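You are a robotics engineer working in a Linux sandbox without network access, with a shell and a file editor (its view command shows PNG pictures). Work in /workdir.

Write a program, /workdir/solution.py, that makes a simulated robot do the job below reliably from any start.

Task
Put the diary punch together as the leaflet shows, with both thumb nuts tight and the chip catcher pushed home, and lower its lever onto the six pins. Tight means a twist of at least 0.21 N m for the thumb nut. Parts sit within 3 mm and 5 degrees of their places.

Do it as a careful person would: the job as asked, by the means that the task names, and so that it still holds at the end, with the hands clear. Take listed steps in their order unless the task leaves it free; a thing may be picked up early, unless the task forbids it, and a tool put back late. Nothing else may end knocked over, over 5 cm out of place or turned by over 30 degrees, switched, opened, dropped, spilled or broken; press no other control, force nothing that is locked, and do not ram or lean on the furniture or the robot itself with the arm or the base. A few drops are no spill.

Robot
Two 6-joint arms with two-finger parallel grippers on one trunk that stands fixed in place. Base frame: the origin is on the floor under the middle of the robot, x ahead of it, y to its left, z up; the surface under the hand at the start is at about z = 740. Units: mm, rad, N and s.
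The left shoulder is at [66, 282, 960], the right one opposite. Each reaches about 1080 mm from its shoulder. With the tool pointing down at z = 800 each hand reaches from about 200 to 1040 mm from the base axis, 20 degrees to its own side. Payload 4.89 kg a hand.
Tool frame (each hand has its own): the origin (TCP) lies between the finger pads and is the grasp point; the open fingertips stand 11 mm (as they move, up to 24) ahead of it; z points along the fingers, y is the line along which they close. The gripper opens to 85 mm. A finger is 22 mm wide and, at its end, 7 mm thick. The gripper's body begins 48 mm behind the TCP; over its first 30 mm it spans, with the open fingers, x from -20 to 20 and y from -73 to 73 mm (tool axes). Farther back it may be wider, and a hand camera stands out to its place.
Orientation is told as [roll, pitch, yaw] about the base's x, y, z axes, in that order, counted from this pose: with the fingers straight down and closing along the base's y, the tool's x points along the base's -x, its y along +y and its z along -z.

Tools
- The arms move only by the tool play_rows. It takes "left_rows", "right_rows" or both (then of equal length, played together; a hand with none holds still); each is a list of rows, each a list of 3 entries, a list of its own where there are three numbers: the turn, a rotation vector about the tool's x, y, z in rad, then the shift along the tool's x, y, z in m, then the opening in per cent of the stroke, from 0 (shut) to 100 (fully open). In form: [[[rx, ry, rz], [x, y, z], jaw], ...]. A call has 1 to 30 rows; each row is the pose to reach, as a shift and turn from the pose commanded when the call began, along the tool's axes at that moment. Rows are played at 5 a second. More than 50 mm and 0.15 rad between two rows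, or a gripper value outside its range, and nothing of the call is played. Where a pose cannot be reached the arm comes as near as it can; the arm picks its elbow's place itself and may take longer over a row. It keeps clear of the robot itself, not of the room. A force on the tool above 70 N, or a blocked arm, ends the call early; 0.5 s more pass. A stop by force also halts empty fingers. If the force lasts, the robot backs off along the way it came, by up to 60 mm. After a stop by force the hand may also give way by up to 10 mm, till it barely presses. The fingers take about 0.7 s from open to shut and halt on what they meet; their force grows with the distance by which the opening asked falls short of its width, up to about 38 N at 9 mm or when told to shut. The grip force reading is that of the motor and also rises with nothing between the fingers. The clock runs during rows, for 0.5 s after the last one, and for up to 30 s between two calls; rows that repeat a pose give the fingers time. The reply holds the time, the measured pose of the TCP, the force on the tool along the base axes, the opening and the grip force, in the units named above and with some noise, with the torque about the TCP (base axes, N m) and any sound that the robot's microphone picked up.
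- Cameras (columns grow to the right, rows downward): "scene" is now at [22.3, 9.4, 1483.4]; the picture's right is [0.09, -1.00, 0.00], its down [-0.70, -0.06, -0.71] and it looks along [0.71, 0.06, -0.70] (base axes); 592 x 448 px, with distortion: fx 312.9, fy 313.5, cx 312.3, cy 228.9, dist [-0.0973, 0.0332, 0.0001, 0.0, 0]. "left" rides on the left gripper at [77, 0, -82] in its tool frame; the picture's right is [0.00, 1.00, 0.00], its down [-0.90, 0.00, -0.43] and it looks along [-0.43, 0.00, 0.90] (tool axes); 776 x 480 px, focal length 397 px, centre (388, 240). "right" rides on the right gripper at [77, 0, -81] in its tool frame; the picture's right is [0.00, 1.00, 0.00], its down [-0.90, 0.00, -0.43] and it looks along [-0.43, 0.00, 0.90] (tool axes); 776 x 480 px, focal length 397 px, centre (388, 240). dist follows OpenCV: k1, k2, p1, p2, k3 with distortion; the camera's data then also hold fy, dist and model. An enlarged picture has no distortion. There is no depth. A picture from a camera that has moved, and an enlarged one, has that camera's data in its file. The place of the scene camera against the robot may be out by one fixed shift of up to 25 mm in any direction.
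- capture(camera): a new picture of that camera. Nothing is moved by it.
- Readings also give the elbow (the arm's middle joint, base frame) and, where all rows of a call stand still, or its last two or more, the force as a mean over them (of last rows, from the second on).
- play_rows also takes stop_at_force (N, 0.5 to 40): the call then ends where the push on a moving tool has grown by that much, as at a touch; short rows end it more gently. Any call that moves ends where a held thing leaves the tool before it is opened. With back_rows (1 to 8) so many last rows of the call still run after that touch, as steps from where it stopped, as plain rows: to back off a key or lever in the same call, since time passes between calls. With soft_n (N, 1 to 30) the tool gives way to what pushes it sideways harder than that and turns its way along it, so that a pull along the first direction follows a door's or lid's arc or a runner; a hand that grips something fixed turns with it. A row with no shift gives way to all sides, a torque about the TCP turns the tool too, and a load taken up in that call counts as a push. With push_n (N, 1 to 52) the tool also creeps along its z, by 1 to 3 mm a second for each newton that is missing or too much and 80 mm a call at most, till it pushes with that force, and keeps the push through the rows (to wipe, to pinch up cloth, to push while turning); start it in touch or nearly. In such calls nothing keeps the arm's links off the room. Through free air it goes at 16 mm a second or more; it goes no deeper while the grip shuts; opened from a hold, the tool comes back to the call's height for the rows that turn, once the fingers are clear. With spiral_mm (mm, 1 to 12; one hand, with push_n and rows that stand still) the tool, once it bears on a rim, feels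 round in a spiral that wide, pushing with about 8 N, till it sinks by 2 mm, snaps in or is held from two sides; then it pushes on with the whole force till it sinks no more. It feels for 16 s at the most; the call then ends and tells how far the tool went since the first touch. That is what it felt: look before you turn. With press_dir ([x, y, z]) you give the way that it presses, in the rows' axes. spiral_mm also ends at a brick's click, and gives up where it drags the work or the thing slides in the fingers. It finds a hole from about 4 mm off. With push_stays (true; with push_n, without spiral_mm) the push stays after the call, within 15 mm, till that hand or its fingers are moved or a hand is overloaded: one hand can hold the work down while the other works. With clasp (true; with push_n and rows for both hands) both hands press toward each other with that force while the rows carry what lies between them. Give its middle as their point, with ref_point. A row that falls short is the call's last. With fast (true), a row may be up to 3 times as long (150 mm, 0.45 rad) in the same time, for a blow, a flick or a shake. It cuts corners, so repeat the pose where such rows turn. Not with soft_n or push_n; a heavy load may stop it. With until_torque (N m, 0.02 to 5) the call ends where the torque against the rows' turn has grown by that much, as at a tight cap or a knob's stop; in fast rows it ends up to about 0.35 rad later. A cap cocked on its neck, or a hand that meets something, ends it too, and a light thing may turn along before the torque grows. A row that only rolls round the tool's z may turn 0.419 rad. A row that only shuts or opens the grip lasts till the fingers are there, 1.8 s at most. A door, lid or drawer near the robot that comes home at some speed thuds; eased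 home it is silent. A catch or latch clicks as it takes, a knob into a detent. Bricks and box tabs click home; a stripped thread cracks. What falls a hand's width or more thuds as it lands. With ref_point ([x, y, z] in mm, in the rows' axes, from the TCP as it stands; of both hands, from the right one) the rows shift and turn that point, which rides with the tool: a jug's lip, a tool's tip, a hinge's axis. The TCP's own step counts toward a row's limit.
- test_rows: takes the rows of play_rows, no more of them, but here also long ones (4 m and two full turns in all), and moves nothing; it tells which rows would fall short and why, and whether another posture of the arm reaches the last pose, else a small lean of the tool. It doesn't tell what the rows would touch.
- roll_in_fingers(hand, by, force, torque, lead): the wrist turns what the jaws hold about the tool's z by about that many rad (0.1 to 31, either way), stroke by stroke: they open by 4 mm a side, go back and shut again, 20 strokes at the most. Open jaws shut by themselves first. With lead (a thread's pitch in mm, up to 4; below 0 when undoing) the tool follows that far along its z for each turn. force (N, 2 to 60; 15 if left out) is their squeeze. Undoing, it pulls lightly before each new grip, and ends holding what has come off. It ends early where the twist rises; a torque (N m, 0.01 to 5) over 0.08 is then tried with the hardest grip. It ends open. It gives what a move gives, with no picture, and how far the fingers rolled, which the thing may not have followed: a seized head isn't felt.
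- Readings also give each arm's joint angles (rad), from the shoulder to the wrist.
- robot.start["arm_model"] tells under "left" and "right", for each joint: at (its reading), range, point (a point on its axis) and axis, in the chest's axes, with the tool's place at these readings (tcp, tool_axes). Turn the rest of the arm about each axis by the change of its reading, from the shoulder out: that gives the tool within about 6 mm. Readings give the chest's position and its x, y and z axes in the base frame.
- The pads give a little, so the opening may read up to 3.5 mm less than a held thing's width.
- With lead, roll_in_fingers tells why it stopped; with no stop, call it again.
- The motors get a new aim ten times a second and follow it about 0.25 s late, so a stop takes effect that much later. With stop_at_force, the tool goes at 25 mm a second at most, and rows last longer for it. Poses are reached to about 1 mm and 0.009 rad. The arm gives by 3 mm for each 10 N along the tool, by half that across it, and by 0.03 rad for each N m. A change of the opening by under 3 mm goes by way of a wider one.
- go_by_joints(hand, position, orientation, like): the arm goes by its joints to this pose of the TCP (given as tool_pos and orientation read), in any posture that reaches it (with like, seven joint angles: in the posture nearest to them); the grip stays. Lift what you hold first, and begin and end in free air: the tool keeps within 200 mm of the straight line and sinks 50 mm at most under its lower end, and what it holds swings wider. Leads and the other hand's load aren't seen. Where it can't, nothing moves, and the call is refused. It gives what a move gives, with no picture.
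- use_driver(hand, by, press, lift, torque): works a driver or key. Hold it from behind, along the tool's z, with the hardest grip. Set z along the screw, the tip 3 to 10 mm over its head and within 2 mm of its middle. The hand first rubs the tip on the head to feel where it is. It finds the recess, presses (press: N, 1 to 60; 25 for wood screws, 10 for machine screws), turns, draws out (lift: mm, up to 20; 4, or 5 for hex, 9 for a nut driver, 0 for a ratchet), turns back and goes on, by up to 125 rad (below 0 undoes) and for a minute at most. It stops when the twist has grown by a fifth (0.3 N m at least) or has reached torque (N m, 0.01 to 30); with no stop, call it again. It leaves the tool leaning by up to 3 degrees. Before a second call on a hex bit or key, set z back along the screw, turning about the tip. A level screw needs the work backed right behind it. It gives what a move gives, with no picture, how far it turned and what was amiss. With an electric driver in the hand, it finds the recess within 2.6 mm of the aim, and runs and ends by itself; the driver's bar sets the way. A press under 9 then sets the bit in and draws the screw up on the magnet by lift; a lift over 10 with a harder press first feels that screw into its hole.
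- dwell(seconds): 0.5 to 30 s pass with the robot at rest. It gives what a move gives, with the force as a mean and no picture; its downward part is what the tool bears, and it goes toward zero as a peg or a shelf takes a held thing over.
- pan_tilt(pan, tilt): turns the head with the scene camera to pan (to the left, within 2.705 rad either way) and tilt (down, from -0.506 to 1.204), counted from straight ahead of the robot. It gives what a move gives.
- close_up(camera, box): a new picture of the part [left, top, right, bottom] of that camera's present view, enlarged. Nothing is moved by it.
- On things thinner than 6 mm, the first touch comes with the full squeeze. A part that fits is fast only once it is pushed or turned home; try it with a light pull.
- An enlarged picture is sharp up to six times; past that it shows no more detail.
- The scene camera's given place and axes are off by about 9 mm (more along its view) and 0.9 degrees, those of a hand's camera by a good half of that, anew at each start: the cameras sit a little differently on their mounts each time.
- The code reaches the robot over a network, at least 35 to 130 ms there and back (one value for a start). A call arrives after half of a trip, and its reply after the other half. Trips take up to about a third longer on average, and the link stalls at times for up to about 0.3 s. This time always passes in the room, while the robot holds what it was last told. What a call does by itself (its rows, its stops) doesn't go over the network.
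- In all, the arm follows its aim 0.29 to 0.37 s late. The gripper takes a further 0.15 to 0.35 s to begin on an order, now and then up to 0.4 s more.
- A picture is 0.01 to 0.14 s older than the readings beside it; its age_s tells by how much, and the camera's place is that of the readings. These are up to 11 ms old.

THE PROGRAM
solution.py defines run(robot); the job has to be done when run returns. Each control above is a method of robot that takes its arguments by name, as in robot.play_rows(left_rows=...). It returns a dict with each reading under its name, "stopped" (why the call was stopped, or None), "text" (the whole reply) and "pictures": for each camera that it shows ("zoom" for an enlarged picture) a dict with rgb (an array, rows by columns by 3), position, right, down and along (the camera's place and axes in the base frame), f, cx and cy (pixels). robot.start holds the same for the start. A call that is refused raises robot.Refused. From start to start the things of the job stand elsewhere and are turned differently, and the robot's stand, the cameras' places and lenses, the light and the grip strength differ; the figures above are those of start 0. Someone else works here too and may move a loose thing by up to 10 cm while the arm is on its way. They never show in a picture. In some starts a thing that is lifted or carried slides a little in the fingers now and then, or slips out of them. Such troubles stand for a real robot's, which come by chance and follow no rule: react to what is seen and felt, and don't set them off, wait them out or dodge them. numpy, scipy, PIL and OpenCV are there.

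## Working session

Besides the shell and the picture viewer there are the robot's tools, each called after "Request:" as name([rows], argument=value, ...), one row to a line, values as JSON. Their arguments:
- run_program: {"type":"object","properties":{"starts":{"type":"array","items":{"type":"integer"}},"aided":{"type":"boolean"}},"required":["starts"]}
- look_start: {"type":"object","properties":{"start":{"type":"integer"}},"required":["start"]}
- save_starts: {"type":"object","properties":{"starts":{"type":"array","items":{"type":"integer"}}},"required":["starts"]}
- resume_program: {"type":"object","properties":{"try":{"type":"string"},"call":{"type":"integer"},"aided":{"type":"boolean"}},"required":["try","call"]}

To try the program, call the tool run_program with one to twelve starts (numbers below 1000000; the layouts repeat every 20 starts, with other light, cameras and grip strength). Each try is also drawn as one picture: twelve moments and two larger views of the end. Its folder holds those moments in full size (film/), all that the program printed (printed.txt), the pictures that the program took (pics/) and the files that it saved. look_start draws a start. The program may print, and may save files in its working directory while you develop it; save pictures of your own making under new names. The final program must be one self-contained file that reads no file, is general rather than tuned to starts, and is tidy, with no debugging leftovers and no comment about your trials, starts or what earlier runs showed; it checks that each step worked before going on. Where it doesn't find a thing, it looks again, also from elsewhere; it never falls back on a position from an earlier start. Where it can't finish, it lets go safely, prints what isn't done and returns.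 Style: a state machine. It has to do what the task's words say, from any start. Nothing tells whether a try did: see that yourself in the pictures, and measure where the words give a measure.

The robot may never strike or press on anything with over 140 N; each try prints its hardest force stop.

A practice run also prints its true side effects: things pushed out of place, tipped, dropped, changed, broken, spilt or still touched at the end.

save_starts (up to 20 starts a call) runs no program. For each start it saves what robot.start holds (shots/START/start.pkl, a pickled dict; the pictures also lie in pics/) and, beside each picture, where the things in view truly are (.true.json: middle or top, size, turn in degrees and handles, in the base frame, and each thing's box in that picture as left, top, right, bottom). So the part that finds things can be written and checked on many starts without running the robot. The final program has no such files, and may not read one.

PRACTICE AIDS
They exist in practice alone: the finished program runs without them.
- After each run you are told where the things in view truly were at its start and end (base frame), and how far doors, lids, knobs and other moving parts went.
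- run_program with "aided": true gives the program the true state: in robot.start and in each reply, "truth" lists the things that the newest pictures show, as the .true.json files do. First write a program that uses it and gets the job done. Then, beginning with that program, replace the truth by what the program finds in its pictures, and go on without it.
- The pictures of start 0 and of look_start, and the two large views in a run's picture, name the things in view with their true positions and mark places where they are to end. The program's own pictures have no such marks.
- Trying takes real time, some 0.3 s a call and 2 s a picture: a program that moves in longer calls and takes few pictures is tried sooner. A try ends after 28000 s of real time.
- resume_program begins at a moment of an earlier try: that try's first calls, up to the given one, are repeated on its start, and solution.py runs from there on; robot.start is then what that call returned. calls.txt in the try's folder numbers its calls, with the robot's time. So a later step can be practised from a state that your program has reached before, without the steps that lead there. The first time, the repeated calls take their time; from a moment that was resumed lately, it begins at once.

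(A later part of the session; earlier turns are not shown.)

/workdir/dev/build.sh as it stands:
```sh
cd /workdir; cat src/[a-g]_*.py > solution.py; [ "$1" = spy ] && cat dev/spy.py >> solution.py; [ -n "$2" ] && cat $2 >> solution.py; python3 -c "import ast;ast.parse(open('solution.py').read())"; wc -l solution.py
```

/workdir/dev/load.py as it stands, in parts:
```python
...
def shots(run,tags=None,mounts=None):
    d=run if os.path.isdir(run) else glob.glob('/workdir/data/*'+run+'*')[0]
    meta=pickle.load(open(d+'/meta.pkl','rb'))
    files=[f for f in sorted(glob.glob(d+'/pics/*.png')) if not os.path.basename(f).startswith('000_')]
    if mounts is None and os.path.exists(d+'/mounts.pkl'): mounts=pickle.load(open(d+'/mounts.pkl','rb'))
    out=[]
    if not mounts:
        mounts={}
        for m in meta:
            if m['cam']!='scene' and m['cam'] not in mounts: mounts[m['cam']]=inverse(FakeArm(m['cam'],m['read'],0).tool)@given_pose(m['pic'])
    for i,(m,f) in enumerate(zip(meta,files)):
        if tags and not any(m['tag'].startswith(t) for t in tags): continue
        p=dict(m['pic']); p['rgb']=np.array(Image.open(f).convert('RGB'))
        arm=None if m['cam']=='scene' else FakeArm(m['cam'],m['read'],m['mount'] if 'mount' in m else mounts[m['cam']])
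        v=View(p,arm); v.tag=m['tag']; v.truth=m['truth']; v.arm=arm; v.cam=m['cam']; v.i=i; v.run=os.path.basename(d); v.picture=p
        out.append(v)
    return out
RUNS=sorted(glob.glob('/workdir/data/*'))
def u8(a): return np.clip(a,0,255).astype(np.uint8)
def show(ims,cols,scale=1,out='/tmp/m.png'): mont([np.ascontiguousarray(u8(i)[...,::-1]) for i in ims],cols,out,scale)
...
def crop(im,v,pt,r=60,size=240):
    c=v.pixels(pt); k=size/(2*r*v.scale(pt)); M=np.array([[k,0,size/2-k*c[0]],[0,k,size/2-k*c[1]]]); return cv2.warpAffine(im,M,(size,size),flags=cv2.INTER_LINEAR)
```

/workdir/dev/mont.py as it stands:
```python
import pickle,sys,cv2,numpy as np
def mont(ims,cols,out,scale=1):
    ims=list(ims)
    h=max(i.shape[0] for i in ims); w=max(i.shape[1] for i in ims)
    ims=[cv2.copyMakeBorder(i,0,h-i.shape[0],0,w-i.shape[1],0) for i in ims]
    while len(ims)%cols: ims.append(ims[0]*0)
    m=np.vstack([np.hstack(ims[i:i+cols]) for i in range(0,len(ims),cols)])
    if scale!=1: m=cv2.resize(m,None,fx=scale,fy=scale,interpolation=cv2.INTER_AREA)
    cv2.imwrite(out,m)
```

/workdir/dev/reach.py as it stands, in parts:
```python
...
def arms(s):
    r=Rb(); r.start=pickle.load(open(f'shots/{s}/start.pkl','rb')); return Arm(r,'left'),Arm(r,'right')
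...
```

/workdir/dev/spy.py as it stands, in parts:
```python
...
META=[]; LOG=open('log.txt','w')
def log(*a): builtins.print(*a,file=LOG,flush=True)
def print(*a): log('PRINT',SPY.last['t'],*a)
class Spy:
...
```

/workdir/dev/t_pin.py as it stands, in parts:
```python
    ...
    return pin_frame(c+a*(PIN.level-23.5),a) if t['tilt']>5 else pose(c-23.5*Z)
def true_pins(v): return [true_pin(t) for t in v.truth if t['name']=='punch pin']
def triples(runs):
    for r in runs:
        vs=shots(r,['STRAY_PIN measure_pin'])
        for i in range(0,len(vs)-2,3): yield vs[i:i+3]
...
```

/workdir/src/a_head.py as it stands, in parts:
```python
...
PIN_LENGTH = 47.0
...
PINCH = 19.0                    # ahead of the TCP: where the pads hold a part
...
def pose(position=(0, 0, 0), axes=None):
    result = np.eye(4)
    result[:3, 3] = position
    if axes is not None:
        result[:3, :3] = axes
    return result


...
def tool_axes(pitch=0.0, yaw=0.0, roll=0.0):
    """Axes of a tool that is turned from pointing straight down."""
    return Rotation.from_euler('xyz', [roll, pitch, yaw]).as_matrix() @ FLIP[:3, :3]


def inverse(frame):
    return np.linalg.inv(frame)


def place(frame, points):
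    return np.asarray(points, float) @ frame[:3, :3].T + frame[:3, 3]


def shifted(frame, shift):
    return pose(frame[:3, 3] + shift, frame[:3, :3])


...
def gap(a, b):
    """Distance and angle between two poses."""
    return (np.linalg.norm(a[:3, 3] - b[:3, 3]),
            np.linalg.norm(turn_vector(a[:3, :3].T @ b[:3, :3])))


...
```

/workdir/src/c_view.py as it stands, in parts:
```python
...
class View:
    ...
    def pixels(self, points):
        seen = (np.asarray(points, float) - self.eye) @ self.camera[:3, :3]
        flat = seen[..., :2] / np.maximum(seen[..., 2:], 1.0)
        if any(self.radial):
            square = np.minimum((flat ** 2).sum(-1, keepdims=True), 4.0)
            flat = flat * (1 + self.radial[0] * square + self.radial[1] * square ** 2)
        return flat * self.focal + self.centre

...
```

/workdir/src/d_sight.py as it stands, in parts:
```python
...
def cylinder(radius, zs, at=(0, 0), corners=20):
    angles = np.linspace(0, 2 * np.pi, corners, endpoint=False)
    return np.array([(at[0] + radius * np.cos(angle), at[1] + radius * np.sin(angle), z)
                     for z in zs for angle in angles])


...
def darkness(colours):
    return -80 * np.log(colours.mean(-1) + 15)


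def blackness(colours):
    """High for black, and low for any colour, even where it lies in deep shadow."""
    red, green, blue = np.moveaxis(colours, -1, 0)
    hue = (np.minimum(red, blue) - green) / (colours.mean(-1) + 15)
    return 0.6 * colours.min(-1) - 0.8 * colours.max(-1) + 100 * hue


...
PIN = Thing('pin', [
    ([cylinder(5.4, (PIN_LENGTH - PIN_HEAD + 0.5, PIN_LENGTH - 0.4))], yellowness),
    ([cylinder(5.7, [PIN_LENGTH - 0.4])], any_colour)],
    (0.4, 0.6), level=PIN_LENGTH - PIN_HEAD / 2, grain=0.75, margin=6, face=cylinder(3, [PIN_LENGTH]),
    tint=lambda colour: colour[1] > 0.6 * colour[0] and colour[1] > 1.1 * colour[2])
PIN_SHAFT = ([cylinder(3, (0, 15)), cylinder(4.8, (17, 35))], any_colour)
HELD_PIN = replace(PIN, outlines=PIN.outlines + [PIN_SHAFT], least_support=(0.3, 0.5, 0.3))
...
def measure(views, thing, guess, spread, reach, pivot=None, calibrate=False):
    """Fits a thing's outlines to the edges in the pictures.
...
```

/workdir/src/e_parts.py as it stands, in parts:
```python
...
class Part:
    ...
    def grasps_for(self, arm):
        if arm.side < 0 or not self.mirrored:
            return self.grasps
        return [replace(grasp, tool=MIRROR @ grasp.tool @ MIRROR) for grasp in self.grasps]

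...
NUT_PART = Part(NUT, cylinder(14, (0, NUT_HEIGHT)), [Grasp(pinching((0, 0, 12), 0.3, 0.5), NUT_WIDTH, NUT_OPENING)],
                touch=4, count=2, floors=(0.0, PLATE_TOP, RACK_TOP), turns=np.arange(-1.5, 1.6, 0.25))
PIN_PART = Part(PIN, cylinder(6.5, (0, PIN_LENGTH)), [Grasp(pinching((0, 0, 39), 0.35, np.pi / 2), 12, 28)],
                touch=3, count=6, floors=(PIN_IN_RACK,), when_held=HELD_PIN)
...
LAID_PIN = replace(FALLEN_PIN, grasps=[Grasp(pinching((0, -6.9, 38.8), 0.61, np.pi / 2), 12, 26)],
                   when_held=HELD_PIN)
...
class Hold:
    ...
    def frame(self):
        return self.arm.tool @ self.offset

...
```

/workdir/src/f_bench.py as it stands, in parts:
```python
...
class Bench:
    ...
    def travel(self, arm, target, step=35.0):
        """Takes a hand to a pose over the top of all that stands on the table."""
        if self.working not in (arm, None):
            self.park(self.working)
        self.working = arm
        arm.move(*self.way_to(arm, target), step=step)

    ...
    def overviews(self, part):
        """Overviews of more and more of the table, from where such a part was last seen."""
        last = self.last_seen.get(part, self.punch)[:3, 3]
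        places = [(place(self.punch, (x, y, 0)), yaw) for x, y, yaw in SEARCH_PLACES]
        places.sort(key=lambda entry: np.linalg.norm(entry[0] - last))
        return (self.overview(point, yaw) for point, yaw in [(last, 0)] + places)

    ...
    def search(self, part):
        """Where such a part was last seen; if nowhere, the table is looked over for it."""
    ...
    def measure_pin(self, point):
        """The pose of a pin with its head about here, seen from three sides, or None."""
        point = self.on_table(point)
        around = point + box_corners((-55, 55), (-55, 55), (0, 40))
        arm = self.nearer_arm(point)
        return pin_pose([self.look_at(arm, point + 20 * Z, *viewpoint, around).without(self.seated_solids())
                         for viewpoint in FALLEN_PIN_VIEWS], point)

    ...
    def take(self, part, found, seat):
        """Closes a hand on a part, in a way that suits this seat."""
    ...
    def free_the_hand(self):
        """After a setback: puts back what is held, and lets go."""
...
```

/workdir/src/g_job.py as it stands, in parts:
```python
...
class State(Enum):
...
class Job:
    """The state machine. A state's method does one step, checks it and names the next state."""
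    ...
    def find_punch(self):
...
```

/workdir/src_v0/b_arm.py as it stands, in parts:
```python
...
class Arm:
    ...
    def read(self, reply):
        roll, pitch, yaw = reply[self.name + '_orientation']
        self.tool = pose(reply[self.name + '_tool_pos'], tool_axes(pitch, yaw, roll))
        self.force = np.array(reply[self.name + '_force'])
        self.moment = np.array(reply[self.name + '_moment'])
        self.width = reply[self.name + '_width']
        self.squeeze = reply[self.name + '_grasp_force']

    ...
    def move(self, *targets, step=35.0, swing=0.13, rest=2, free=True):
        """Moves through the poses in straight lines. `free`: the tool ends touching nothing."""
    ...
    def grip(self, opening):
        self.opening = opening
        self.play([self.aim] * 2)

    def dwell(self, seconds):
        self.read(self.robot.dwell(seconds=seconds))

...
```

```bash
cd /workdir; awk '/ 747.4 measure_pin/,/PRINT 800.6/' runs/023_start2/log.txt | cut -c1-200;  awk '/ 1237.5 measure_pin/,/PRINT 1313/' runs/023_start2/log.txt | cut -c1-200; awk '/ 3973.7 measure_pin/,/push_home/' runs/023_start2/log.txt | cut -c1-200; awk '/ 851.2 measure_pin/,/PRINT 865/' runs/023_start1/log.txt | cut -c1-200
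```

```text
   747.4 measure_pin [ 634.4 -139.7  746.2] (array([ 646.3, -153.2,  745.5]), [-0.64, 0.77, 0.04]) [([809.0, -112.0, 782.0], -89.0, 0), ([646.0, -153.0, 745.0], 42.0, 87), ([859.0, -189.0, 782.0], -93
   747.4 choose_grasp right yaw 2.26 1.57 w 12 cost 0.0 reach 300 101
 pic 60 call 386 t 759.1 PINS sight_again right
    see pin 1 [ 661.9 -170.9  744.4] d [0.6 0.3 0. ] 0.2 sup [0.86, 0.53] err [ 15.9 -17.9   8.4] tilt 87
 pic 61 call 389 t 763.1 PINS sight_again right
    see pin 1 [ 661.6 -170.9  744.4] d [-0.3  0.   0. ] 0.4 sup [0.99, 0.66] err [ 15.6 -17.9   8.4] tilt 87
   764.7 take pin w 11.8 29.5
 pic 62 call 393 t 771.9 PINS follow_slide right
    see pin 1 [782.8  35.2 827.7] d [-0.6 -4.9 -1.3] 10.4 sup [0.59, 0.74, 0.52] err [-0.2 -4.8 -1.3] tilt 2
   798.9 search_hole SPIRAL [818.5  15.8 851. ]
PRINT 800.6 Setback in "put the pins in": the pin does not go in.
   1237.5 measure_pin [ 632.2 -135.4  759.2] (array([ 640.6, -144.8,  744.5]), [-0.64, 0.76, 0.04]) [([641.0, -145.0, 745.0], 42.0, 87)]
 pic 115 call 582 t 1253.4 PINS examine left
    NOT pin 1 [814.8   2.2 788.6] d [-0.  -0.  -0.1] 0.0 sup [0.0, 0.0] err [ -0.2 -18.8  -0.4] tilt 0
    NOT pin 6 [815.    2.2 807.8] d [ 0.2 -0.  19.2] 0.0 sup [0.0, 0.23] err [ -0.  -18.8  18.8] tilt 0
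 pic 116 call 584 t 1256.0 PINS examine left
    NOT pin 1 [814.3   2.3 785.1] d [-0.5  0.1 -3.5] 0.0 sup [0.13, 0.17] err [ -0.7 -18.7  -3.9] tilt 0
    NOT pin 6 [814.3   2.3 785.1] d [-0.5  0.1 -3.5] 0.0 sup [0.13, 0.17] err [ -0.7 -18.7  -3.9] tilt 0
 pic 117 call 586 t 1259.7 PINS examine left
    NOT pin 1 [815.8   2.4 790.9] d [0.9 0.1 2.2] 0.0 sup [0.08, 0.42] err [  0.8 -18.6   1.9] tilt 0
    NOT pin 6 [815.8   2.4 790.9] d [0.9 0.1 2.2] 0.0 sup [0.08, 0.42] err [  0.8 -18.6   1.9] tilt 0
   1259.7 choose_grasp right yaw 2.27 1.57 w 12 cost 0.0 reach 300 114
 pic 118 call 589 t 1271.6 PINS sight_again right
    see pin 1 [ 655.9 -163.1  743.6] d [ 0.2 -0.3  0. ] 0.2 sup [0.86, 0.49] err [ 14.9 -18.1   7.6] tilt 87
 pic 119 call 592 t 1275.6 PINS sight_again right
    see pin 1 [ 655.4 -163.4  743.6] d [-0.5 -0.3  0.1] 1.1 sup [0.95, 0.59] err [ 14.4 -18.4   7.6] tilt 87
   1277.5 take pin w 11.6 30.3
 pic 120 call 596 t 1284.6 PINS follow_slide right
    see pin 1 [782.5  -4.6 829.3] d [ 0.1 -7.1 -0.6] 11.9 sup [0.77, 0.79, 0.5] err [ 0.5 -6.6 -0.7] tilt 0
   1311.7 search_hole SPIRAL [810.2 -19.9 848.7]
PRINT 1313.4 Setback in "put the pins in": the pin does not go in.
   3973.7 measure_pin [ 617.5 -118.6  759.2] (array([ 624.7, -128. ,  744.5]), [-0.61, 0.79, 0.05]) [([625.0, -128.0, 745.0], 40.0, 87)]
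 pic 386 call 1596 t 3989.2 PINS examine left
    NOT pin 1 [814.8   2.2 788.4] d [-0.   0.  -0.2] 0.0 sup [0.0, 0.0] err [  0.8 -18.8  -0.6] tilt 0
    NOT pin 6 [815.    2.2 808.7] d [ 0.2  0.  20. ] 0.0 sup [0.0, 0.22] err [  1.  -18.8  19.7] tilt 0
 pic 387 call 1598 t 3991.8 PINS examine left
    NOT pin 1 [814.3   2.3 785.1] d [-0.5  0.1 -3.6] 0.0 sup [0.13, 0.17] err [  0.3 -18.7  -3.9] tilt 0
    NOT pin 6 [814.3   2.3 785.1] d [-0.5  0.1 -3.6] 0.0 sup [0.13, 0.17] err [  0.3 -18.7  -3.9] tilt 0
 pic 388 call 1600 t 3995.6 PINS examine left
    NOT pin 1 [815.7   2.4 791.1] d [0.9 0.1 2.4] 0.0 sup [0.08, 0.36] err [  1.7 -18.6   2.1] tilt 0
    NOT pin 6 [814.2   2.2 797.9] d [-0.6 -0.   9.2] 0.0 sup [0.1, 0.36] err [  0.2 -18.8   8.9] tilt 0
   3995.6 choose_grasp right yaw 2.23 1.57 w 12 cost 0.0 reach 288 114
 pic 389 call 1603 t 4007.1 PINS sight_again right
    see pin 1 [ 639.2 -147.1  743.3] d [ 0.2 -0.6  0. ] 0.4 sup [0.87, 0.54] err [ 14.2 -19.1   7.3] tilt 87
 pic 390 call 1606 t 4011.0 PINS sight_again right
    see pin 1 [ 639.2 -146.8  743.4] d [-0.   0.4  0. ] 0.0 sup [0.96, 0.76] err [ 14.2 -18.8   7.4] tilt 87
   4012.9 take pin w 12.0 30.2
 pic 391 call 1610 t 4020.1 PINS follow_slide right
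    NOT pin 1 [782.3  -5.8 828.4] d [-0.  -7.5 -0.4] 12.3 sup [0.78, 0.85, 0.25] err [-0.7 -6.8 -0.6] tilt 2
    NOT pin 18 [782.3  -6.  828.4] d [ -0.  -20.3  -5.9] 23.8 sup [0.8, 0.85, 0.28] err [-0.7 -7.  -0.6] tilt 2
   4031.5 push_home [-0.5  0.3 -0. ] [-0.6  0.1 -0.2]
   851.2 measure_pin [829.5 -62.9 759.7] (array([849.2, -61. , 745.6]), [-0.97, 0.23, 0.03]) [([849.0, -61.0, 745.0], -104.0, 87), ([643.0, -150.0, 745.0], 42.0, 87), ([874.0, -428.0, 746.0], -42.0, 8
   851.2 choose_grasp right yaw -1.60 -2.26 w 47.0 cost 21.0 reach 32 255
 pic 73 call 432 t 865.6 STRAY_PIN sight_again right
    NOT pin 1 [871.8 -65.9 744.9] d [-0.2  0.5 -0. ] 1.3 sup [0.4, 0.38] err [22.8 -4.9  7.9] tilt 87
PRINT 865.6 Setback in "pick up a stray pin": the pin is no longer where it was seen.
```

```bash
cd /workdir; cat > /tmp/b.py <<'EOF'
exec(open('/workdir/dev/t_pin.py').read())
vs=shots('023_start2',['PINS follow_slide'])
ims=[v.rgb for v in (vs[0],vs[1],vs[4],vs[8])]
ims+=[v.rgb for v in shots('023_start1',['STRAY_PIN sight_again'])[2:3]]
ims+=[v.rgb for v in shots('023_start0',['SET_NUT overview'])[:1]]
show(ims,3,0.6)
EOF
python3 /tmp/b.py
```

```text
(no output)
```

View /tmp/m.png

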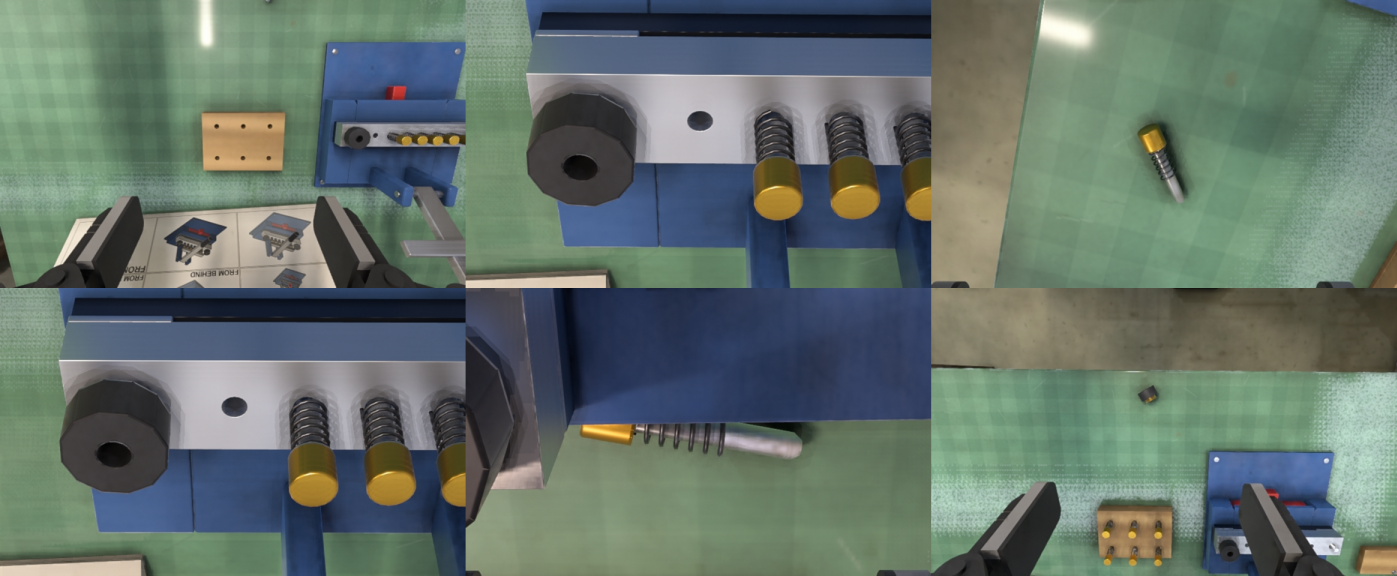

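```bash
cd /workdir; ls data/023_start2/pics/*.png | wc -l; ls data/023_start2/pics/*.png | sed -n '1,6p;145,150p' | xargs -n1 basename | tr '\n' ' '; ls data/023_start2/pics/*.png | tail -3; grep -c "^ pic" data/023_start2/log.txt; grep "^ pic" data/023_start2/log.txt | sed -n '1,4p'
```

```text
399
000_left.png 000_right.png 000_scene.png 004_scene.png 007_right.png 009_right.png 1445_zoom.png 1447_zoom.png 1450_right.png 1452_right.png 1454_zoom.png 1456_zoom.png data/023_start2/pics/993_zoom.png
data/023_start2/pics/995_zoom.png
data/023_start2/pics/998_right.png
396
 pic 0 call 3 t 6.4 FIND_PUNCH  scene
 pic 1 call 5 t 11.6 FIND_PUNCH calibrate right
 pic 2 call 7 t 15.8 FIND_PUNCH calibrate right
 pic 3 call 9 t 20.2 FIND_PUNCH calibrate right
```

```bash
cd /workdir; sed -i "s|files=\[f for f in sorted(glob.glob(d+'/pics/\*.png'))|files=[f for f in sorted(glob.glob(d+'/pics/*.png'),key=lambda f:int(os.path.basename(f).split('_')[0]))|" dev/load.py; cat > /tmp/b.py <<'EOF'
exec(open('/workdir/dev/t_pin.py').read())
vs=shots('023_start2',['PINS follow_slide'])
ims=[v.rgb for v in (vs[0],vs[3],vs[7])]
show(ims,3,0.6)
EOF
python3 /tmp/b.py
```

```text
(no output)
```

View /tmp/m.png

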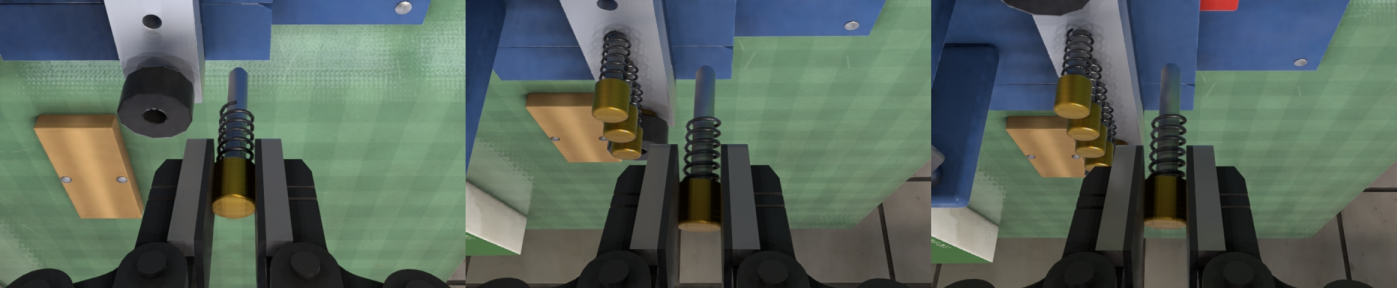

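```bash
cd /workdir; cat > dev/slides.py <<'EOF'
import re,glob,sys,numpy as np
np.set_printoptions(suppress=True,precision=1)
rows={}
for f in sorted(sum([glob.glob('/workdir/runs/%s*/log.txt'%p) for p in sys.argv[1:]],[])):
    L=open(f).read().split('\n')
    for i,l in enumerate(L):
        if l.startswith(' pic') and 'follow_slide' in l:
            m=re.match(r'\s+(see|NOT) (.*?) \d+ \[.*?\] d \[(.*?)\] (\S+) sup (\[.*?\]) err \[(.*?)\] tilt (\d+)',L[i+1])
            if not m: continue
            d=np.array(m[3].split(),float); e=np.array(m[6].split(),float)
            rows.setdefault(m[2],[]).append((f.split('/')[-2],m[1],d,float(m[4]),d-e,int(m[7]),m[5]))
for k,R in rows.items():
    print(k,len(R),'true shift sd',np.std([r[4] for r in R],0),'mean',np.mean([r[4] for r in R],0),'corrected',sum(np.linalg.norm(r[2])>1.5 or r[3]>3 for r in R))
    for r in R:
        if np.linalg.norm(r[4])>2.2 or (k=='pin' and np.linalg.norm(r[2])>2.5) or r[1]=='NOT': print('   ',*r)
EOF
python3 dev/slides.py 020 021 023_start[01] | cut -c1-150
```

```text
chip catcher 16 true shift sd [0.3 0.3 0.4] mean [ 0.6  0.1 -0.7] corrected 2
die plate 16 true shift sd [0.3 0.5 0.5] mean [-0.  -0.2 -0.2] corrected 0
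pin guide 16 true shift sd [0.3 0.3 0.5] mean [-0.  -0.4 -0.7] corrected 0
thumb nut 31 true shift sd [0.4 0.3 0.4] mean [ 0.3  0.2 -0.1] corrected 1
pin 84 true shift sd [0.3 0.6 0.5] mean [-0.   0.  -0.3] corrected 11
    021_start26 see [0.2 4.4 0.1] 4.6 [0.2 3.2 0.1] 6 [0.88, 0.92, 0.32]
    023_start1 see [-0.6 -6.  -1.2] 11.6 [-0.8  0.5 -1.3] 2 [0.56, 0.89, 0.45]
```

```bash
cd /workdir; cat > /tmp/b.py <<'EOF'
exec(open('/workdir/dev/t_pin.py').read())
vs=shots('023_start2',['PINS follow_slide'])
ims=[]
for v,part in ((vs[0],PIN_PART),(vs[1],PIN_PART),(vs[4],LAID_PIN),(vs[7],LAID_PIN),(vs[9],LAID_PIN)):
    F=v.arm.tool@inverse(part.grasps[0].tool)
    im=u8(v.rgb*1.3).copy()
    for z,r in((0,3),(15,3),(17,4.8),(35.5,5.4),(46.6,5.4)):
        for q in v.pixels(place(F,cylinder(r,[z],corners=40))): cv2.circle(im,(int(round(q[0])),int(round(q[1]))),0,(255,0,255),-1)
    c=crop(im,v,place(F,26*Z),32,700); ims.append(c[:,220:480])
show(ims,5,1)
EOF
python3 /tmp/b.py
```

```text
(no output)
```

View /tmp/m.png

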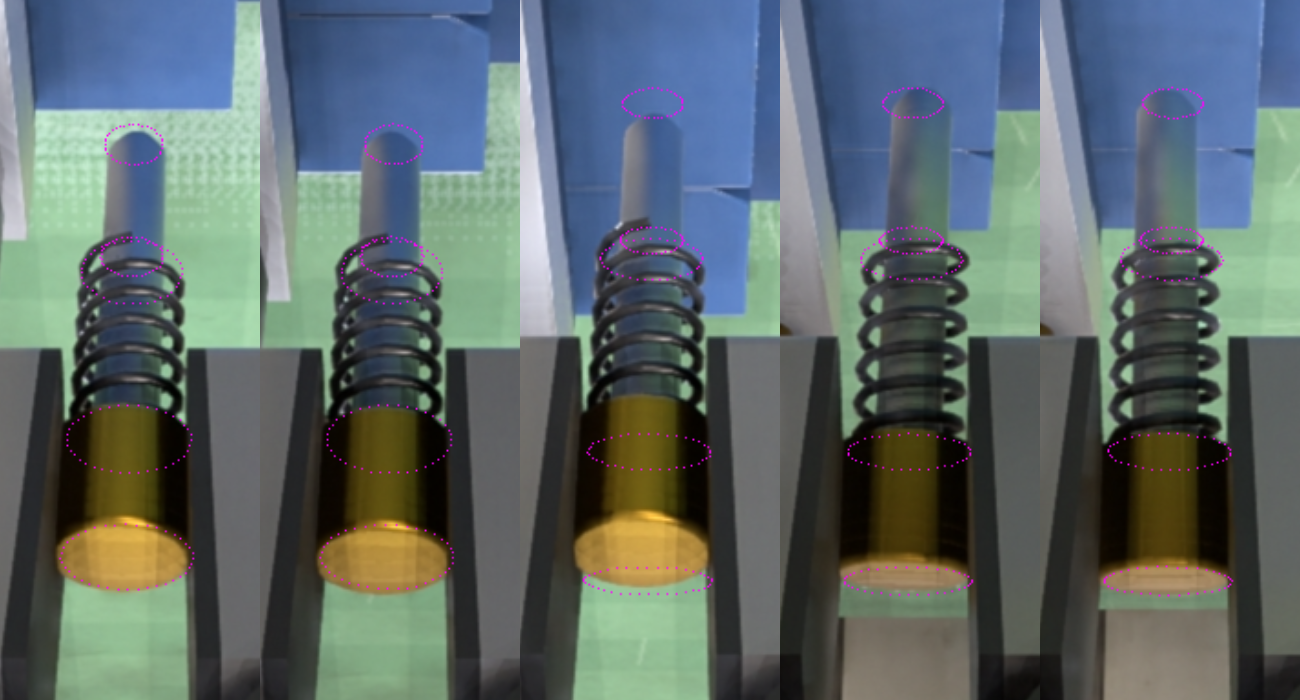

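```bash
cd /workdir; cat > /tmp/b.py <<'EOF'
exec(open('/workdir/dev/t_pin.py').read())
def lightness(c): return -darkness(c)
shaft=[np.vstack([cylinder(1.6,[0]),cylinder(3,(2,15))]),cylinder(4.8,(17,35))]
face=[cylinder(5.5,[PIN_LENGTH-0.2])]
T={'old':(HELD_PIN,6),'old3':(HELD_PIN,3),
 'signed':(replace(PIN,outlines=[PIN.outlines[0],(face,lightness),(shaft,any_colour)]),6),
 'signed3':(replace(PIN,outlines=[PIN.outlines[0],(face,lightness),(shaft,any_colour)]),3),
 'joint3':(replace(PIN,outlines=[PIN.outlines[0],(face,lightness),(shaft+PIN.outlines[0][0],any_colour)]),3),
 'jointhue3':(replace(PIN,outlines=[PIN.outlines[0],(face,lightness),(shaft+PIN.outlines[0][0],any_hue)]),3)}
R={k:[] for k in T}; kinds=[]
for r in RUNS:
    if '/02' not in r: continue
    for v in shots(r,['PINS follow_slide']):
        part=min((PIN_PART,LAID_PIN),key=lambda p:-(v.arm.tool@inverse(p.grasps_for(type('A',(),{'side':1 if v.cam=='left' else -1}))[0].tool))[2,2])
        F=v.arm.tool@inverse(part.grasps_for(type('A',(),{'side':1 if v.cam=='left' else -1}))[0].tool); kinds.append(part is LAID_PIN)
        t=[t for t in v.truth if t['name']=='punch pin' and t['centre'][2]>830]
        for k,(thing,reach) in T.items():
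            s=measure([v],thing,F,(3,0.3,3,0.005,0.1,0.005),reach,v.arm.tool@pose(Z*PINCH))
            R[k].append([*(s.frame[:3,3]-F[:3,3])[1:],np.degrees(gap(s.frame,F)[1]),*s.support,t[0]['tilt'] if t else -1])
kinds=np.array(kinds); print(len(kinds),kinds.sum())
for k in T:
    A=np.array(R[k]); ok=A[:,-1]<4
    for m in(~kinds,kinds): print(k,'mean',A[m&ok,:3].mean(0),'sd',A[m&ok,:3].std(0),'max',np.abs(A[m&ok,:3]).max(0),'minsup',A[m,3:6].min(0))
    print('   slid',A[~ok])
EOF
python3 /tmp/b.py
```

```text
52 24
old mean [ 1.36 -0.02  0.88] sd [0.98 0.87 0.45] max [3.15 2.89 1.59] minsup [0.64 0.73 0.5 ]
old mean [-6.61 -0.75 11.67] sd [1.1  0.59 0.62] max [ 8.59  1.69 12.85] minsup [0.43 0.67 0.25]
   slid [[ 2.04 -0.56  1.89  0.94  0.87  0.72  4.  ]
 [ 4.37  0.57  5.    0.88  0.92  0.55  6.  ]]
old3 mean [ 1.35 -0.02  0.89] sd [0.97 0.87 0.46] max [3.13 2.93 1.78] minsup [0.64 0.73 0.53]
old3 mean [-4.55 -0.66  8.51] sd [3.54 0.59 4.85] max [ 8.97  1.65 12.59] minsup [0.42 0.4  0.25]
   slid [[ 2.09 -0.61  2.    0.96  0.88  0.72  4.  ]
 [ 4.59  0.58  5.28  0.85  0.9   0.6   6.  ]]
signed mean [-0.09  0.56  0.41] sd [0.94 0.79 0.41] max [2.81 3.15 1.91] minsup [0.69 0.29 0.57]
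signed mean [-0.01 -0.73  1.6 ] sd [0.51 0.52 0.65] max [0.91 1.63 2.69] minsup [0.26 0.33 0.22]
   slid [[0.09 0.18 2.69 0.97 0.34 0.69 4.  ]
 [4.09 1.   5.66 0.88 0.85 0.59 6.  ]]
signed3 mean [-0.13  0.57  0.39] sd [0.99 0.8  0.44] max [3.14 3.18 2.28] minsup [0.7  0.28 0.56]
signed3 mean [-0.03 -0.65  1.52] sd [0.57 0.54 0.59] max [0.97 1.59 2.56] minsup [0.29 0.33 0.22]
   slid [[0.08 0.16 2.79 0.97 0.35 0.7  4.  ]
 [3.93 1.03 5.52 0.86 0.8  0.61 6.  ]]
joint3 mean [-0.17  0.74  0.55] sd [1.13 0.79 0.64] max [3.3  3.24 2.63] minsup [0.7  0.33 0.75]
joint3 mean [ 0.46 -1.32  3.37] sd [0.89 0.5  1.87] max [1.99 2.24 6.07] minsup [0.31 0.39 0.33]
   slid [[0.06 0.26 2.63 0.99 0.34 0.88 4.  ]
 [3.93 1.24 5.83 0.89 0.85 0.81 6.  ]]
jointhue3 mean [0.13 0.58 0.61] sd [0.84 0.86 0.68] max [2.53 3.22 3.1 ] minsup [0.7  0.32 0.67]
jointhue3 mean [-2.44 -1.17  6.89] sd [3.   0.55 3.91] max [ 6.72  2.41 11.15] minsup [0.31 0.33 0.38]
   slid [[0.3  0.07 2.76 0.96 0.34 0.83 4.  ]
 [3.01 1.13 4.56 0.89 0.91 0.74 6.  ]]
```

```bash
cd /workdir; python3 - <<'EOF'
p='src/d_sight.py'; s=open(p).read()
s=s.replace('''def blackness(colours):''','''def lightness(colours):
    return -darkness(colours)


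def blackness(colours):''')
i=s.index('PIN_SHAFT = '); j=s.index('\n\n\n# ---',i)
s=s[:i]+'''PIN_SHAFT = [np.vstack([cylinder(1.6, [0]), cylinder(3, (2, 15))]), cylinder(4.8, (17, 35))]
HELD_PIN = replace(PIN, least_support=(0.22, 0.25, 0.2), outlines=[
    PIN.outlines[0], ([cylinder(5.5, [PIN_LENGTH - 0.2])], lightness), (PIN_SHAFT, any_colour)])
LYING_PIN = replace(PIN, least_support=(0.4, 0.4), outlines=[
    PIN.outlines[0], (PIN_SHAFT + PIN.outlines[0][0], any_hue)])'''+s[j:]
open(p,'w').write(s)
EOF
cat > dev/x_dropnut.py <<'EOF'

def experiment(job):
    b=job.bench; job.state=job.find_punch(); job.state=State.STRAY_PIN
    rng=np.random.default_rng(int(abs(b.arms[0].mount[0,3])*1000))
    for k in range(2):
        try:
            f=b.search(NUT_PART)
            b.take(NUT_PART,f,job.nuts[k]); a=b.hold.arm
            a.move(shifted(a.aim,40*Z),step=15)
            b.travel(a,pose((rng.uniform(690,760),rng.uniform(-260,-100),rng.uniform(830,870)),tool_axes(rng.uniform(0.3,0.9))))
            b.hold=None; a.grip(45); a.dwell(3)
        except Setback as e: log('setback',e); b.free_the_hand()
    b.last_seen[NUT_PART]=f
    pins=[]
    for n,(v,m) in enumerate(b.overviews(NUT_PART)):
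        for t in SPY.truth:
            if t['name']=='thumb nut' and all(np.linalg.norm(np.subtract(t['centre'],p['centre']))>3 for p in pins): pins.append(t)
        if n>=4: break
    for t in pins:
        log('NUT',t['centre'],t['yaw'],t['tilt'])
        try: b.measure_pin(np.array(t['centre'])+rng.normal(0,8,3))
        except Setback as e: log('setback',e)
def pin_pose(*a): return None
def run(robot):
    global SPY
    SPY=Spy(robot)
    try:
        SPY.job=Job(SPY); experiment(SPY.job)
    except Exception: log('CRASH',traceback.format_exc()); builtins.print('CRASH')
    finally: pickle.dump(META,open('meta.pkl','wb'))
EOF
sh dev/build.sh spy dev/x_dropnut.py
```

```text
1546 solution.py
```

Request:
run_program(starts=[6,7,8,9,10], aided=true)

```text
start 6: the program ran to its end; ended at 165 s after 69 calls; force stops 0; side effects: none; picture: runs/024_start6/film.png
truly, at the start (base frame, mm): chip catcher middle [649.0, 267.0, 750.0], turned -110.0 degrees; die plate middle [890.0, 290.0, 756.0], turned -90.0 degrees; pin guide middle [788.0, 288.0, 750.0], turned -97.0 degrees; punch pin middle [810.0, -130.0, 768.0], turned -90.0 degrees; punch pin middle [810.0, -170.0, 768.0], turned -90.0 degrees; punch pin middle [810.0, -210.0, 768.0], turned -90.0 degrees; punch pin middle [860.0, -130.0, 768.0], turned -90.0 degrees; punch pin middle [860.0, -170.0, 768.0], turned -90.0 degrees; punch pin middle [860.0, -210.0, 768.0], turned -90.0 degrees; thumb nut middle [643.0, -83.0, 749.0], turned -129.0 degrees; thumb nut middle [613.0, -175.0, 749.0], turned -60.0 degrees; diary punch lever middle [940.0, 50.0, 927.0], turned to 125.0 degrees (shut 0.0, open 125.0)
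truly, at the end (base frame, mm): chip catcher middle [649.0, 267.0, 750.0], turned -110.0 degrees; die plate middle [890.0, 290.0, 756.0], turned -90.0 degrees; pin guide middle [788.0, 288.0, 750.0], turned -97.0 degrees; punch pin middle [810.0, -130.0, 768.0], turned -90.0 degrees; punch pin middle [810.0, -170.0, 768.0], turned -90.0 degrees; punch pin middle [810.0, -210.0, 768.0], turned -90.0 degrees; punch pin middle [860.0, -130.0, 768.0], turned -90.0 degrees; punch pin middle [860.0, -170.0, 768.0], turned -90.0 degrees; thumb nut middle [735.0, -192.0, 752.0], turned -150.0 degrees; thumb nut middle [696.0, -65.0, 749.0], turned 101.0 degrees; diary punch lever middle [940.0, 50.0, 927.0], turned to 125.0 degrees (shut 0.0, open 125.0); leaflet middle [1104.0, -188.0, 873.0], turned -104.0 degrees
truly, parts that move: diary punch lever turns from 0 (shut) to 125 (open) degrees: 125 at the start, 125 to 125 on the way, 125 at the end

start 7: the program ran to its end; ended at 163 s after 69 calls; force stops 0; side effects: none; picture: runs/024_start7/film.png
truly, at the start (base frame, mm): chip catcher middle [685.0, 265.0, 750.0], turned -97.0 degrees; die plate middle [889.0, 293.0, 756.0], turned -89.0 degrees; pin guide middle [805.0, 272.0, 750.0], turned -71.0 degrees; punch pin middle [810.0, -130.0, 768.0], turned -90.0 degrees; punch pin middle [810.0, -170.0, 768.0], turned -90.0 degrees; punch pin middle [810.0, -210.0, 768.0], turned -90.0 degrees; punch pin middle [860.0, -130.0, 768.0], turned -90.0 degrees; punch pin middle [860.0, -170.0, 768.0], turned -90.0 degrees; punch pin middle [860.0, -210.0, 768.0], turned -90.0 degrees; thumb nut middle [670.0, -145.0, 749.0], turned -68.0 degrees; thumb nut middle [702.0, -218.0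, 749.0], turned -102.0 degrees
truly, at the end (base frame, mm): chip catcher middle [685.0, 265.0, 750.0], turned -97.0 degrees; die plate middle [889.0, 293.0, 756.0], turned -89.0 degrees; pin guide middle [805.0, 272.0, 750.0], turned -71.0 degrees; punch pin middle [810.0, -130.0, 768.0], turned -90.0 degrees; punch pin middle [810.0, -170.0, 768.0], turned -90.0 degrees; punch pin middle [810.0, -210.0, 768.0], turned -90.0 degrees; punch pin middle [860.0, -130.0, 768.0], turned -90.0 degrees; punch pin middle [860.0, -170.0, 768.0], turned -90.0 degrees; punch pin middle [860.0, -210.0, 768.0], turned -90.0 degrees; thumb nut middle [646.0, -290.0, 753.0], turned 161.0 degrees; thumb nut middle [635.0, -256.0, 753.0], turned 156.0 degrees; leaflet middle [1078.0, -279.0, 873.0], turned -84.0 degrees; diary punch lever middle [940.0, 50.0, 927.0], turned to 125.0 degrees (shut 0.0, open 125.0)
truly, parts that move: diary punch lever turns from 0 (shut) to 125 (open) degrees: 125 at the start, 125 to 125 on the way, 125 at the end

start 8: the program ran to its end; ended at 156 s after 69 calls; force stops 0; side effects: punch nut on the floor; picture: runs/024_start8/film.png
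truly, at the start (base frame, mm): chip catcher middle [693.0, 308.0, 750.0], turned -106.0 degrees; die plate middle [890.0, 290.0, 756.0], turned -90.0 degrees; pin guide middle [803.0, 306.0, 750.0], turned -100.0 degrees; punch pin middle [810.0, -130.0, 768.0], turned -90.0 degrees; punch pin middle [810.0, -170.0, 768.0], turned -90.0 degrees; punch pin middle [810.0, -210.0, 768.0], turned -90.0 degrees; punch pin middle [860.0, -130.0, 768.0], turned -90.0 degrees; punch pin middle [860.0, -170.0, 768.0], turned -90.0 degrees; punch pin middle [860.0, -210.0, 768.0], turned -90.0 degrees; thumb nut middle [606.0, -51.0, 749.0], turned -111.0 degrees; thumb nut middle [714.0, -186.0, 749.0], turned -58.0 degrees; diary punch lever middle [940.0, 50.0, 927.0], turned to 125.0 degrees (shut 0.0, open 125.0)
truly, at the end (base frame, mm): chip catcher middle [693.0, 308.0, 750.0], turned -106.0 degrees; die plate middle [890.0, 290.0, 756.0], turned -90.0 degrees; pin guide middle [803.0, 306.0, 750.0], turned -100.0 degrees; punch pin middle [810.0, -130.0, 768.0], turned -90.0 degrees; punch pin middle [810.0, -170.0, 768.0], turned -90.0 degrees; punch pin middle [810.0, -210.0, 768.0], turned -90.0 degrees; punch pin middle [860.0, -130.0, 768.0], turned -90.0 degrees; punch pin middle [860.0, -170.0, 768.0], turned -90.0 degrees; punch pin middle [860.0, -210.0, 768.0], turned -90.0 degrees; thumb nut middle [689.0, -256.0, 749.0], turned -124.0 degrees; thumb nut middle [652.0, -292.0, 9.0], turned -73.0 degrees
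truly, parts that move: diary punch lever turns from 0 (shut) to 125 (open) degrees: 125 at the start, 125 to 125 on the way, 125 at the end

start 9: the program ran to its end; ended at 160 s after 69 calls; force stops 0; side effects: none; picture: runs/024_start9/film.png
truly, at the start (base frame, mm): chip catcher middle [699.0, 251.0, 750.0], turned -86.0 degrees; die plate middle [890.0, 290.0, 756.0], turned -90.0 degrees; pin guide middle [815.0, 317.0, 750.0], turned -97.0 degrees; punch pin middle [810.0, -130.0, 768.0], turned -90.0 degrees; punch pin middle [810.0, -170.0, 768.0], turned -90.0 degrees; punch pin middle [810.0, -210.0, 768.0], turned -90.0 degrees; punch pin middle [860.0, -130.0, 768.0], turned -90.0 degrees; punch pin middle [860.0, -170.0, 768.0], turned -90.0 degrees; punch pin middle [860.0, -210.0, 768.0], turned -90.0 degrees; thumb nut middle [634.0, -5.0, 749.0], turned -83.0 degrees; thumb nut middle [739.0, -261.0, 749.0], turned -59.0 degrees
truly, at the end (base frame, mm): chip catcher middle [699.0, 251.0, 750.0], turned -86.0 degrees; die plate middle [890.0, 290.0, 756.0], turned -90.0 degrees; pin guide middle [815.0, 317.0, 750.0], turned -97.0 degrees; punch pin middle [810.0, -130.0, 768.0], turned -90.0 degrees; punch pin middle [810.0, -170.0, 768.0], turned -90.0 degrees; punch pin middle [810.0, -210.0, 768.0], turned -90.0 degrees; punch pin middle [860.0, -130.0, 768.0], turned -90.0 degrees; punch pin middle [860.0, -170.0, 768.0], turned -90.0 degrees; punch pin middle [860.0, -210.0, 768.0], turned -90.0 degrees; thumb nut middle [772.0, -150.0, 749.0], turned -170.0 degrees; thumb nut middle [685.0, -319.0, 749.0], turned 176.0 degrees; leaflet middle [1089.0, -233.0, 873.0], turned -72.0 degrees
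truly, parts that move: diary punch lever turns from 0 (shut) to 125 (open) degrees: 125 at the start, 125 to 125 on the way, 125 at the end

start 10: the program ran to its end; ended at 157 s after 69 calls; force stops 0; side effects: none; picture: runs/024_start10/film.png
truly, at the start (base frame, mm): chip catcher middle [676.0, 263.0, 750.0], turned -111.0 degrees; die plate middle [890.0, 290.0, 756.0], turned -90.0 degrees; pin guide middle [829.0, 329.0, 750.0], turned -89.0 degrees; punch pin middle [810.0, -130.0, 768.0], turned -90.0 degrees; punch pin middle [810.0, -170.0, 768.0], turned -90.0 degrees; punch pin middle [810.0, -210.0, 768.0], turned -90.0 degrees; punch pin middle [860.0, -130.0, 768.0], turned -90.0 degrees; punch pin middle [860.0, -170.0, 768.0], turned -90.0 degrees; punch pin middle [860.0, -210.0, 768.0], turned -90.0 degrees; thumb nut middle [672.0, -106.0, 749.0], turned -85.0 degrees; thumb nut middle [744.0, -232.0, 749.0], turned -86.0 degrees; diary punch lever middle [940.0, 50.0, 927.0], turned to 125.0 degrees (shut 0.0, open 125.0)
truly, at the end (base frame, mm): chip catcher middle [676.0, 263.0, 750.0], turned -111.0 degrees; die plate middle [890.0, 290.0, 756.0], turned -90.0 degrees; pin guide middle [829.0, 329.0, 750.0], turned -89.0 degrees; punch pin middle [810.0, -130.0, 768.0], turned -90.0 degrees; punch pin middle [810.0, -170.0, 768.0], turned -90.0 degrees; punch pin middle [810.0, -210.0, 768.0], turned -90.0 degrees; punch pin middle [860.0, -130.0, 768.0], turned -90.0 degrees; punch pin middle [860.0, -170.0, 768.0], turned -90.0 degrees; punch pin middle [860.0, -210.0, 768.0], turned -90.0 degrees; thumb nut middle [723.0, -184.0, 749.0], turned -45.0 degrees; thumb nut middle [661.0, -95.0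, 749.0], turned 38.0 degrees; diary punch lever middle [940.0, 50.0, 927.0], turned to 125.0 degrees (shut 0.0, open 125.0); leaflet middle [1044.0, -338.0, 873.0], turned -89.0 degrees
truly, parts that move: diary punch lever turns from 0 (shut) to 125 (open) degrees: 125 at the start, 125 to 125 on the way, 125 at the end
```

```bash
cd /workdir; cp -r runs/024_start* data/; grep -h "^NUT" runs/024_*/log.txt | tr '\n' ';'; cat > /tmp/b.py <<'EOF'
exec(open('/workdir/dev/t_pin.py').read())
ims=[]
for vs in triples(['024_start%d'%i for i in (6,7,9,10)]):
    ts=[t for t in vs[1].truth if t['name']=='thumb nut']
    t=min(ts,key=lambda t:np.linalg.norm(vs[1].pixels(np.array(t['centre']))-(388,240)))
    for v in vs: ims.append(crop(u8(v.rgb*1.2),v,np.array(t['centre']),24,230))
show(ims,6,1)
EOF
python3 /tmp/b.py
```

```text
NUT [723.0, -184.0, 749.0] -45.0 180;NUT [661.0, -95.0, 749.0] 38.0 0;NUT [735.0, -192.0, 752.0] -150.0 45;NUT [696.0, -65.0, 749.0] 101.0 180;NUT [646.0, -290.0, 753.0] 161.0 90;NUT [635.0, -256.0, 753.0] 156.0 90;NUT [689.0, -256.0, 749.0] -124.0 0;NUT [652.0, -292.0, 9.0] -73.0 0;NUT [772.0, -150.0, 749.0] -170.0 180;NUT [685.0, -319.0, 749.0] 176.0 0;
```

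View /tmp/m.png

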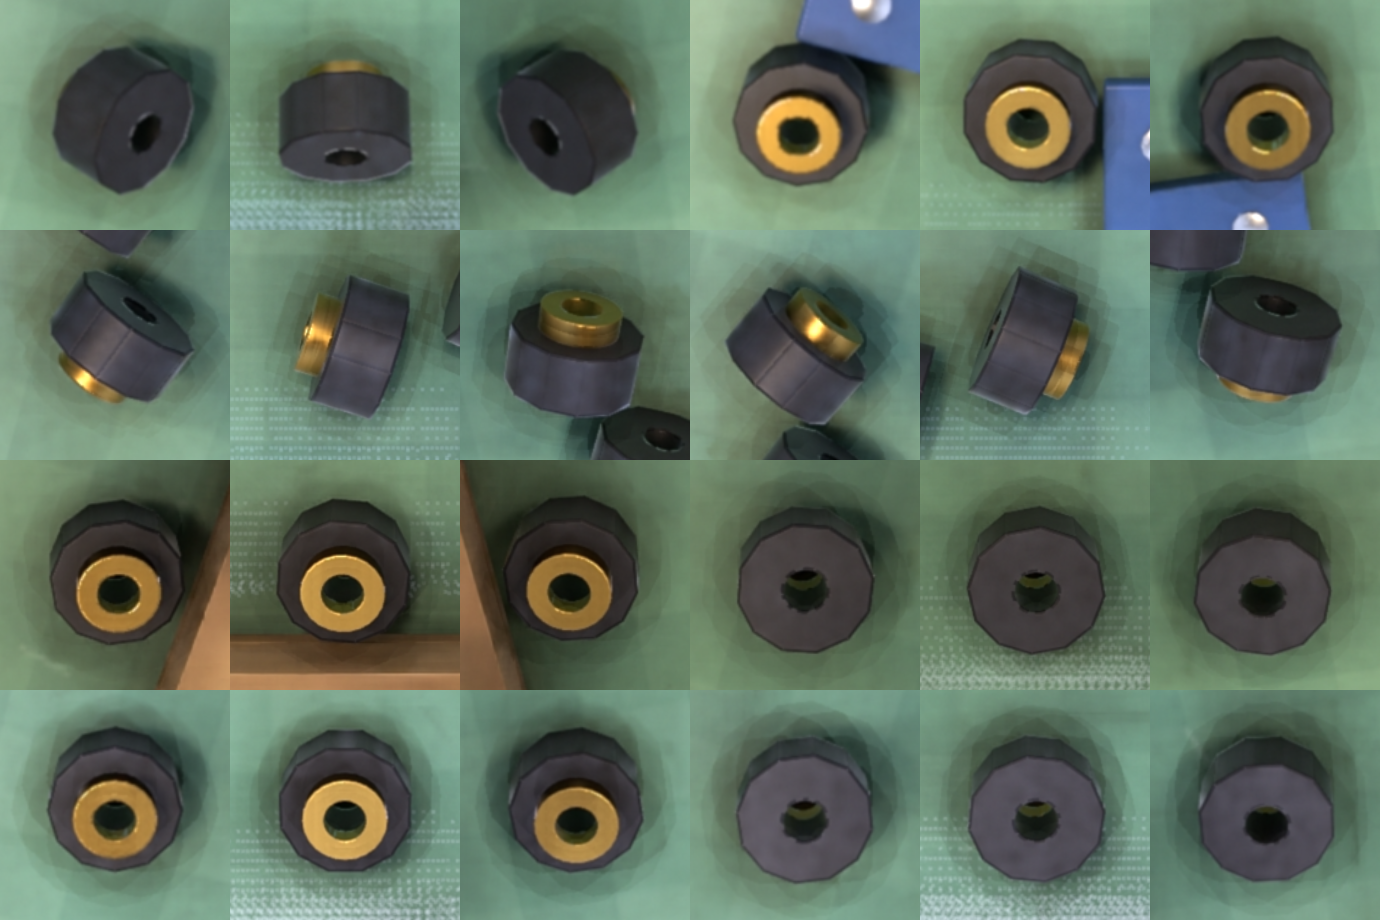

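```bash
cd /workdir; cat > /tmp/b.py <<'EOF'
exec(open('/workdir/dev/t_pin.py').read())
ims=[]
for r in ['024_start6','024_start7','024_start9','024_start10','023_start0','021_start26']:
    vs=shots(r,['STRAY_PIN overview','SET_NUT overview','FIND_PUNCH overview'])
    v=vs[0] if '021' in r else vs[2] 
    for v in (v,vs[-1]):
        b=blackness(v.rgb); im=u8(v.rgb*0.6); im[(b>-32)]=(0,0,255); im[(b>-24)]=(255,255,0); im[(b>-16)]=(255,0,0); im[v.clear==0]//=4; ims.append(im)
show(ims,3,0.6)
EOF
python3 /tmp/b.py
```

```text
Traceback (most recent call last):
  File "/tmp/b.py", line 5, in <module>
    v=vs[0] if '021' in r else vs[2]
      ~~^^^
IndexError: list index out of range
```

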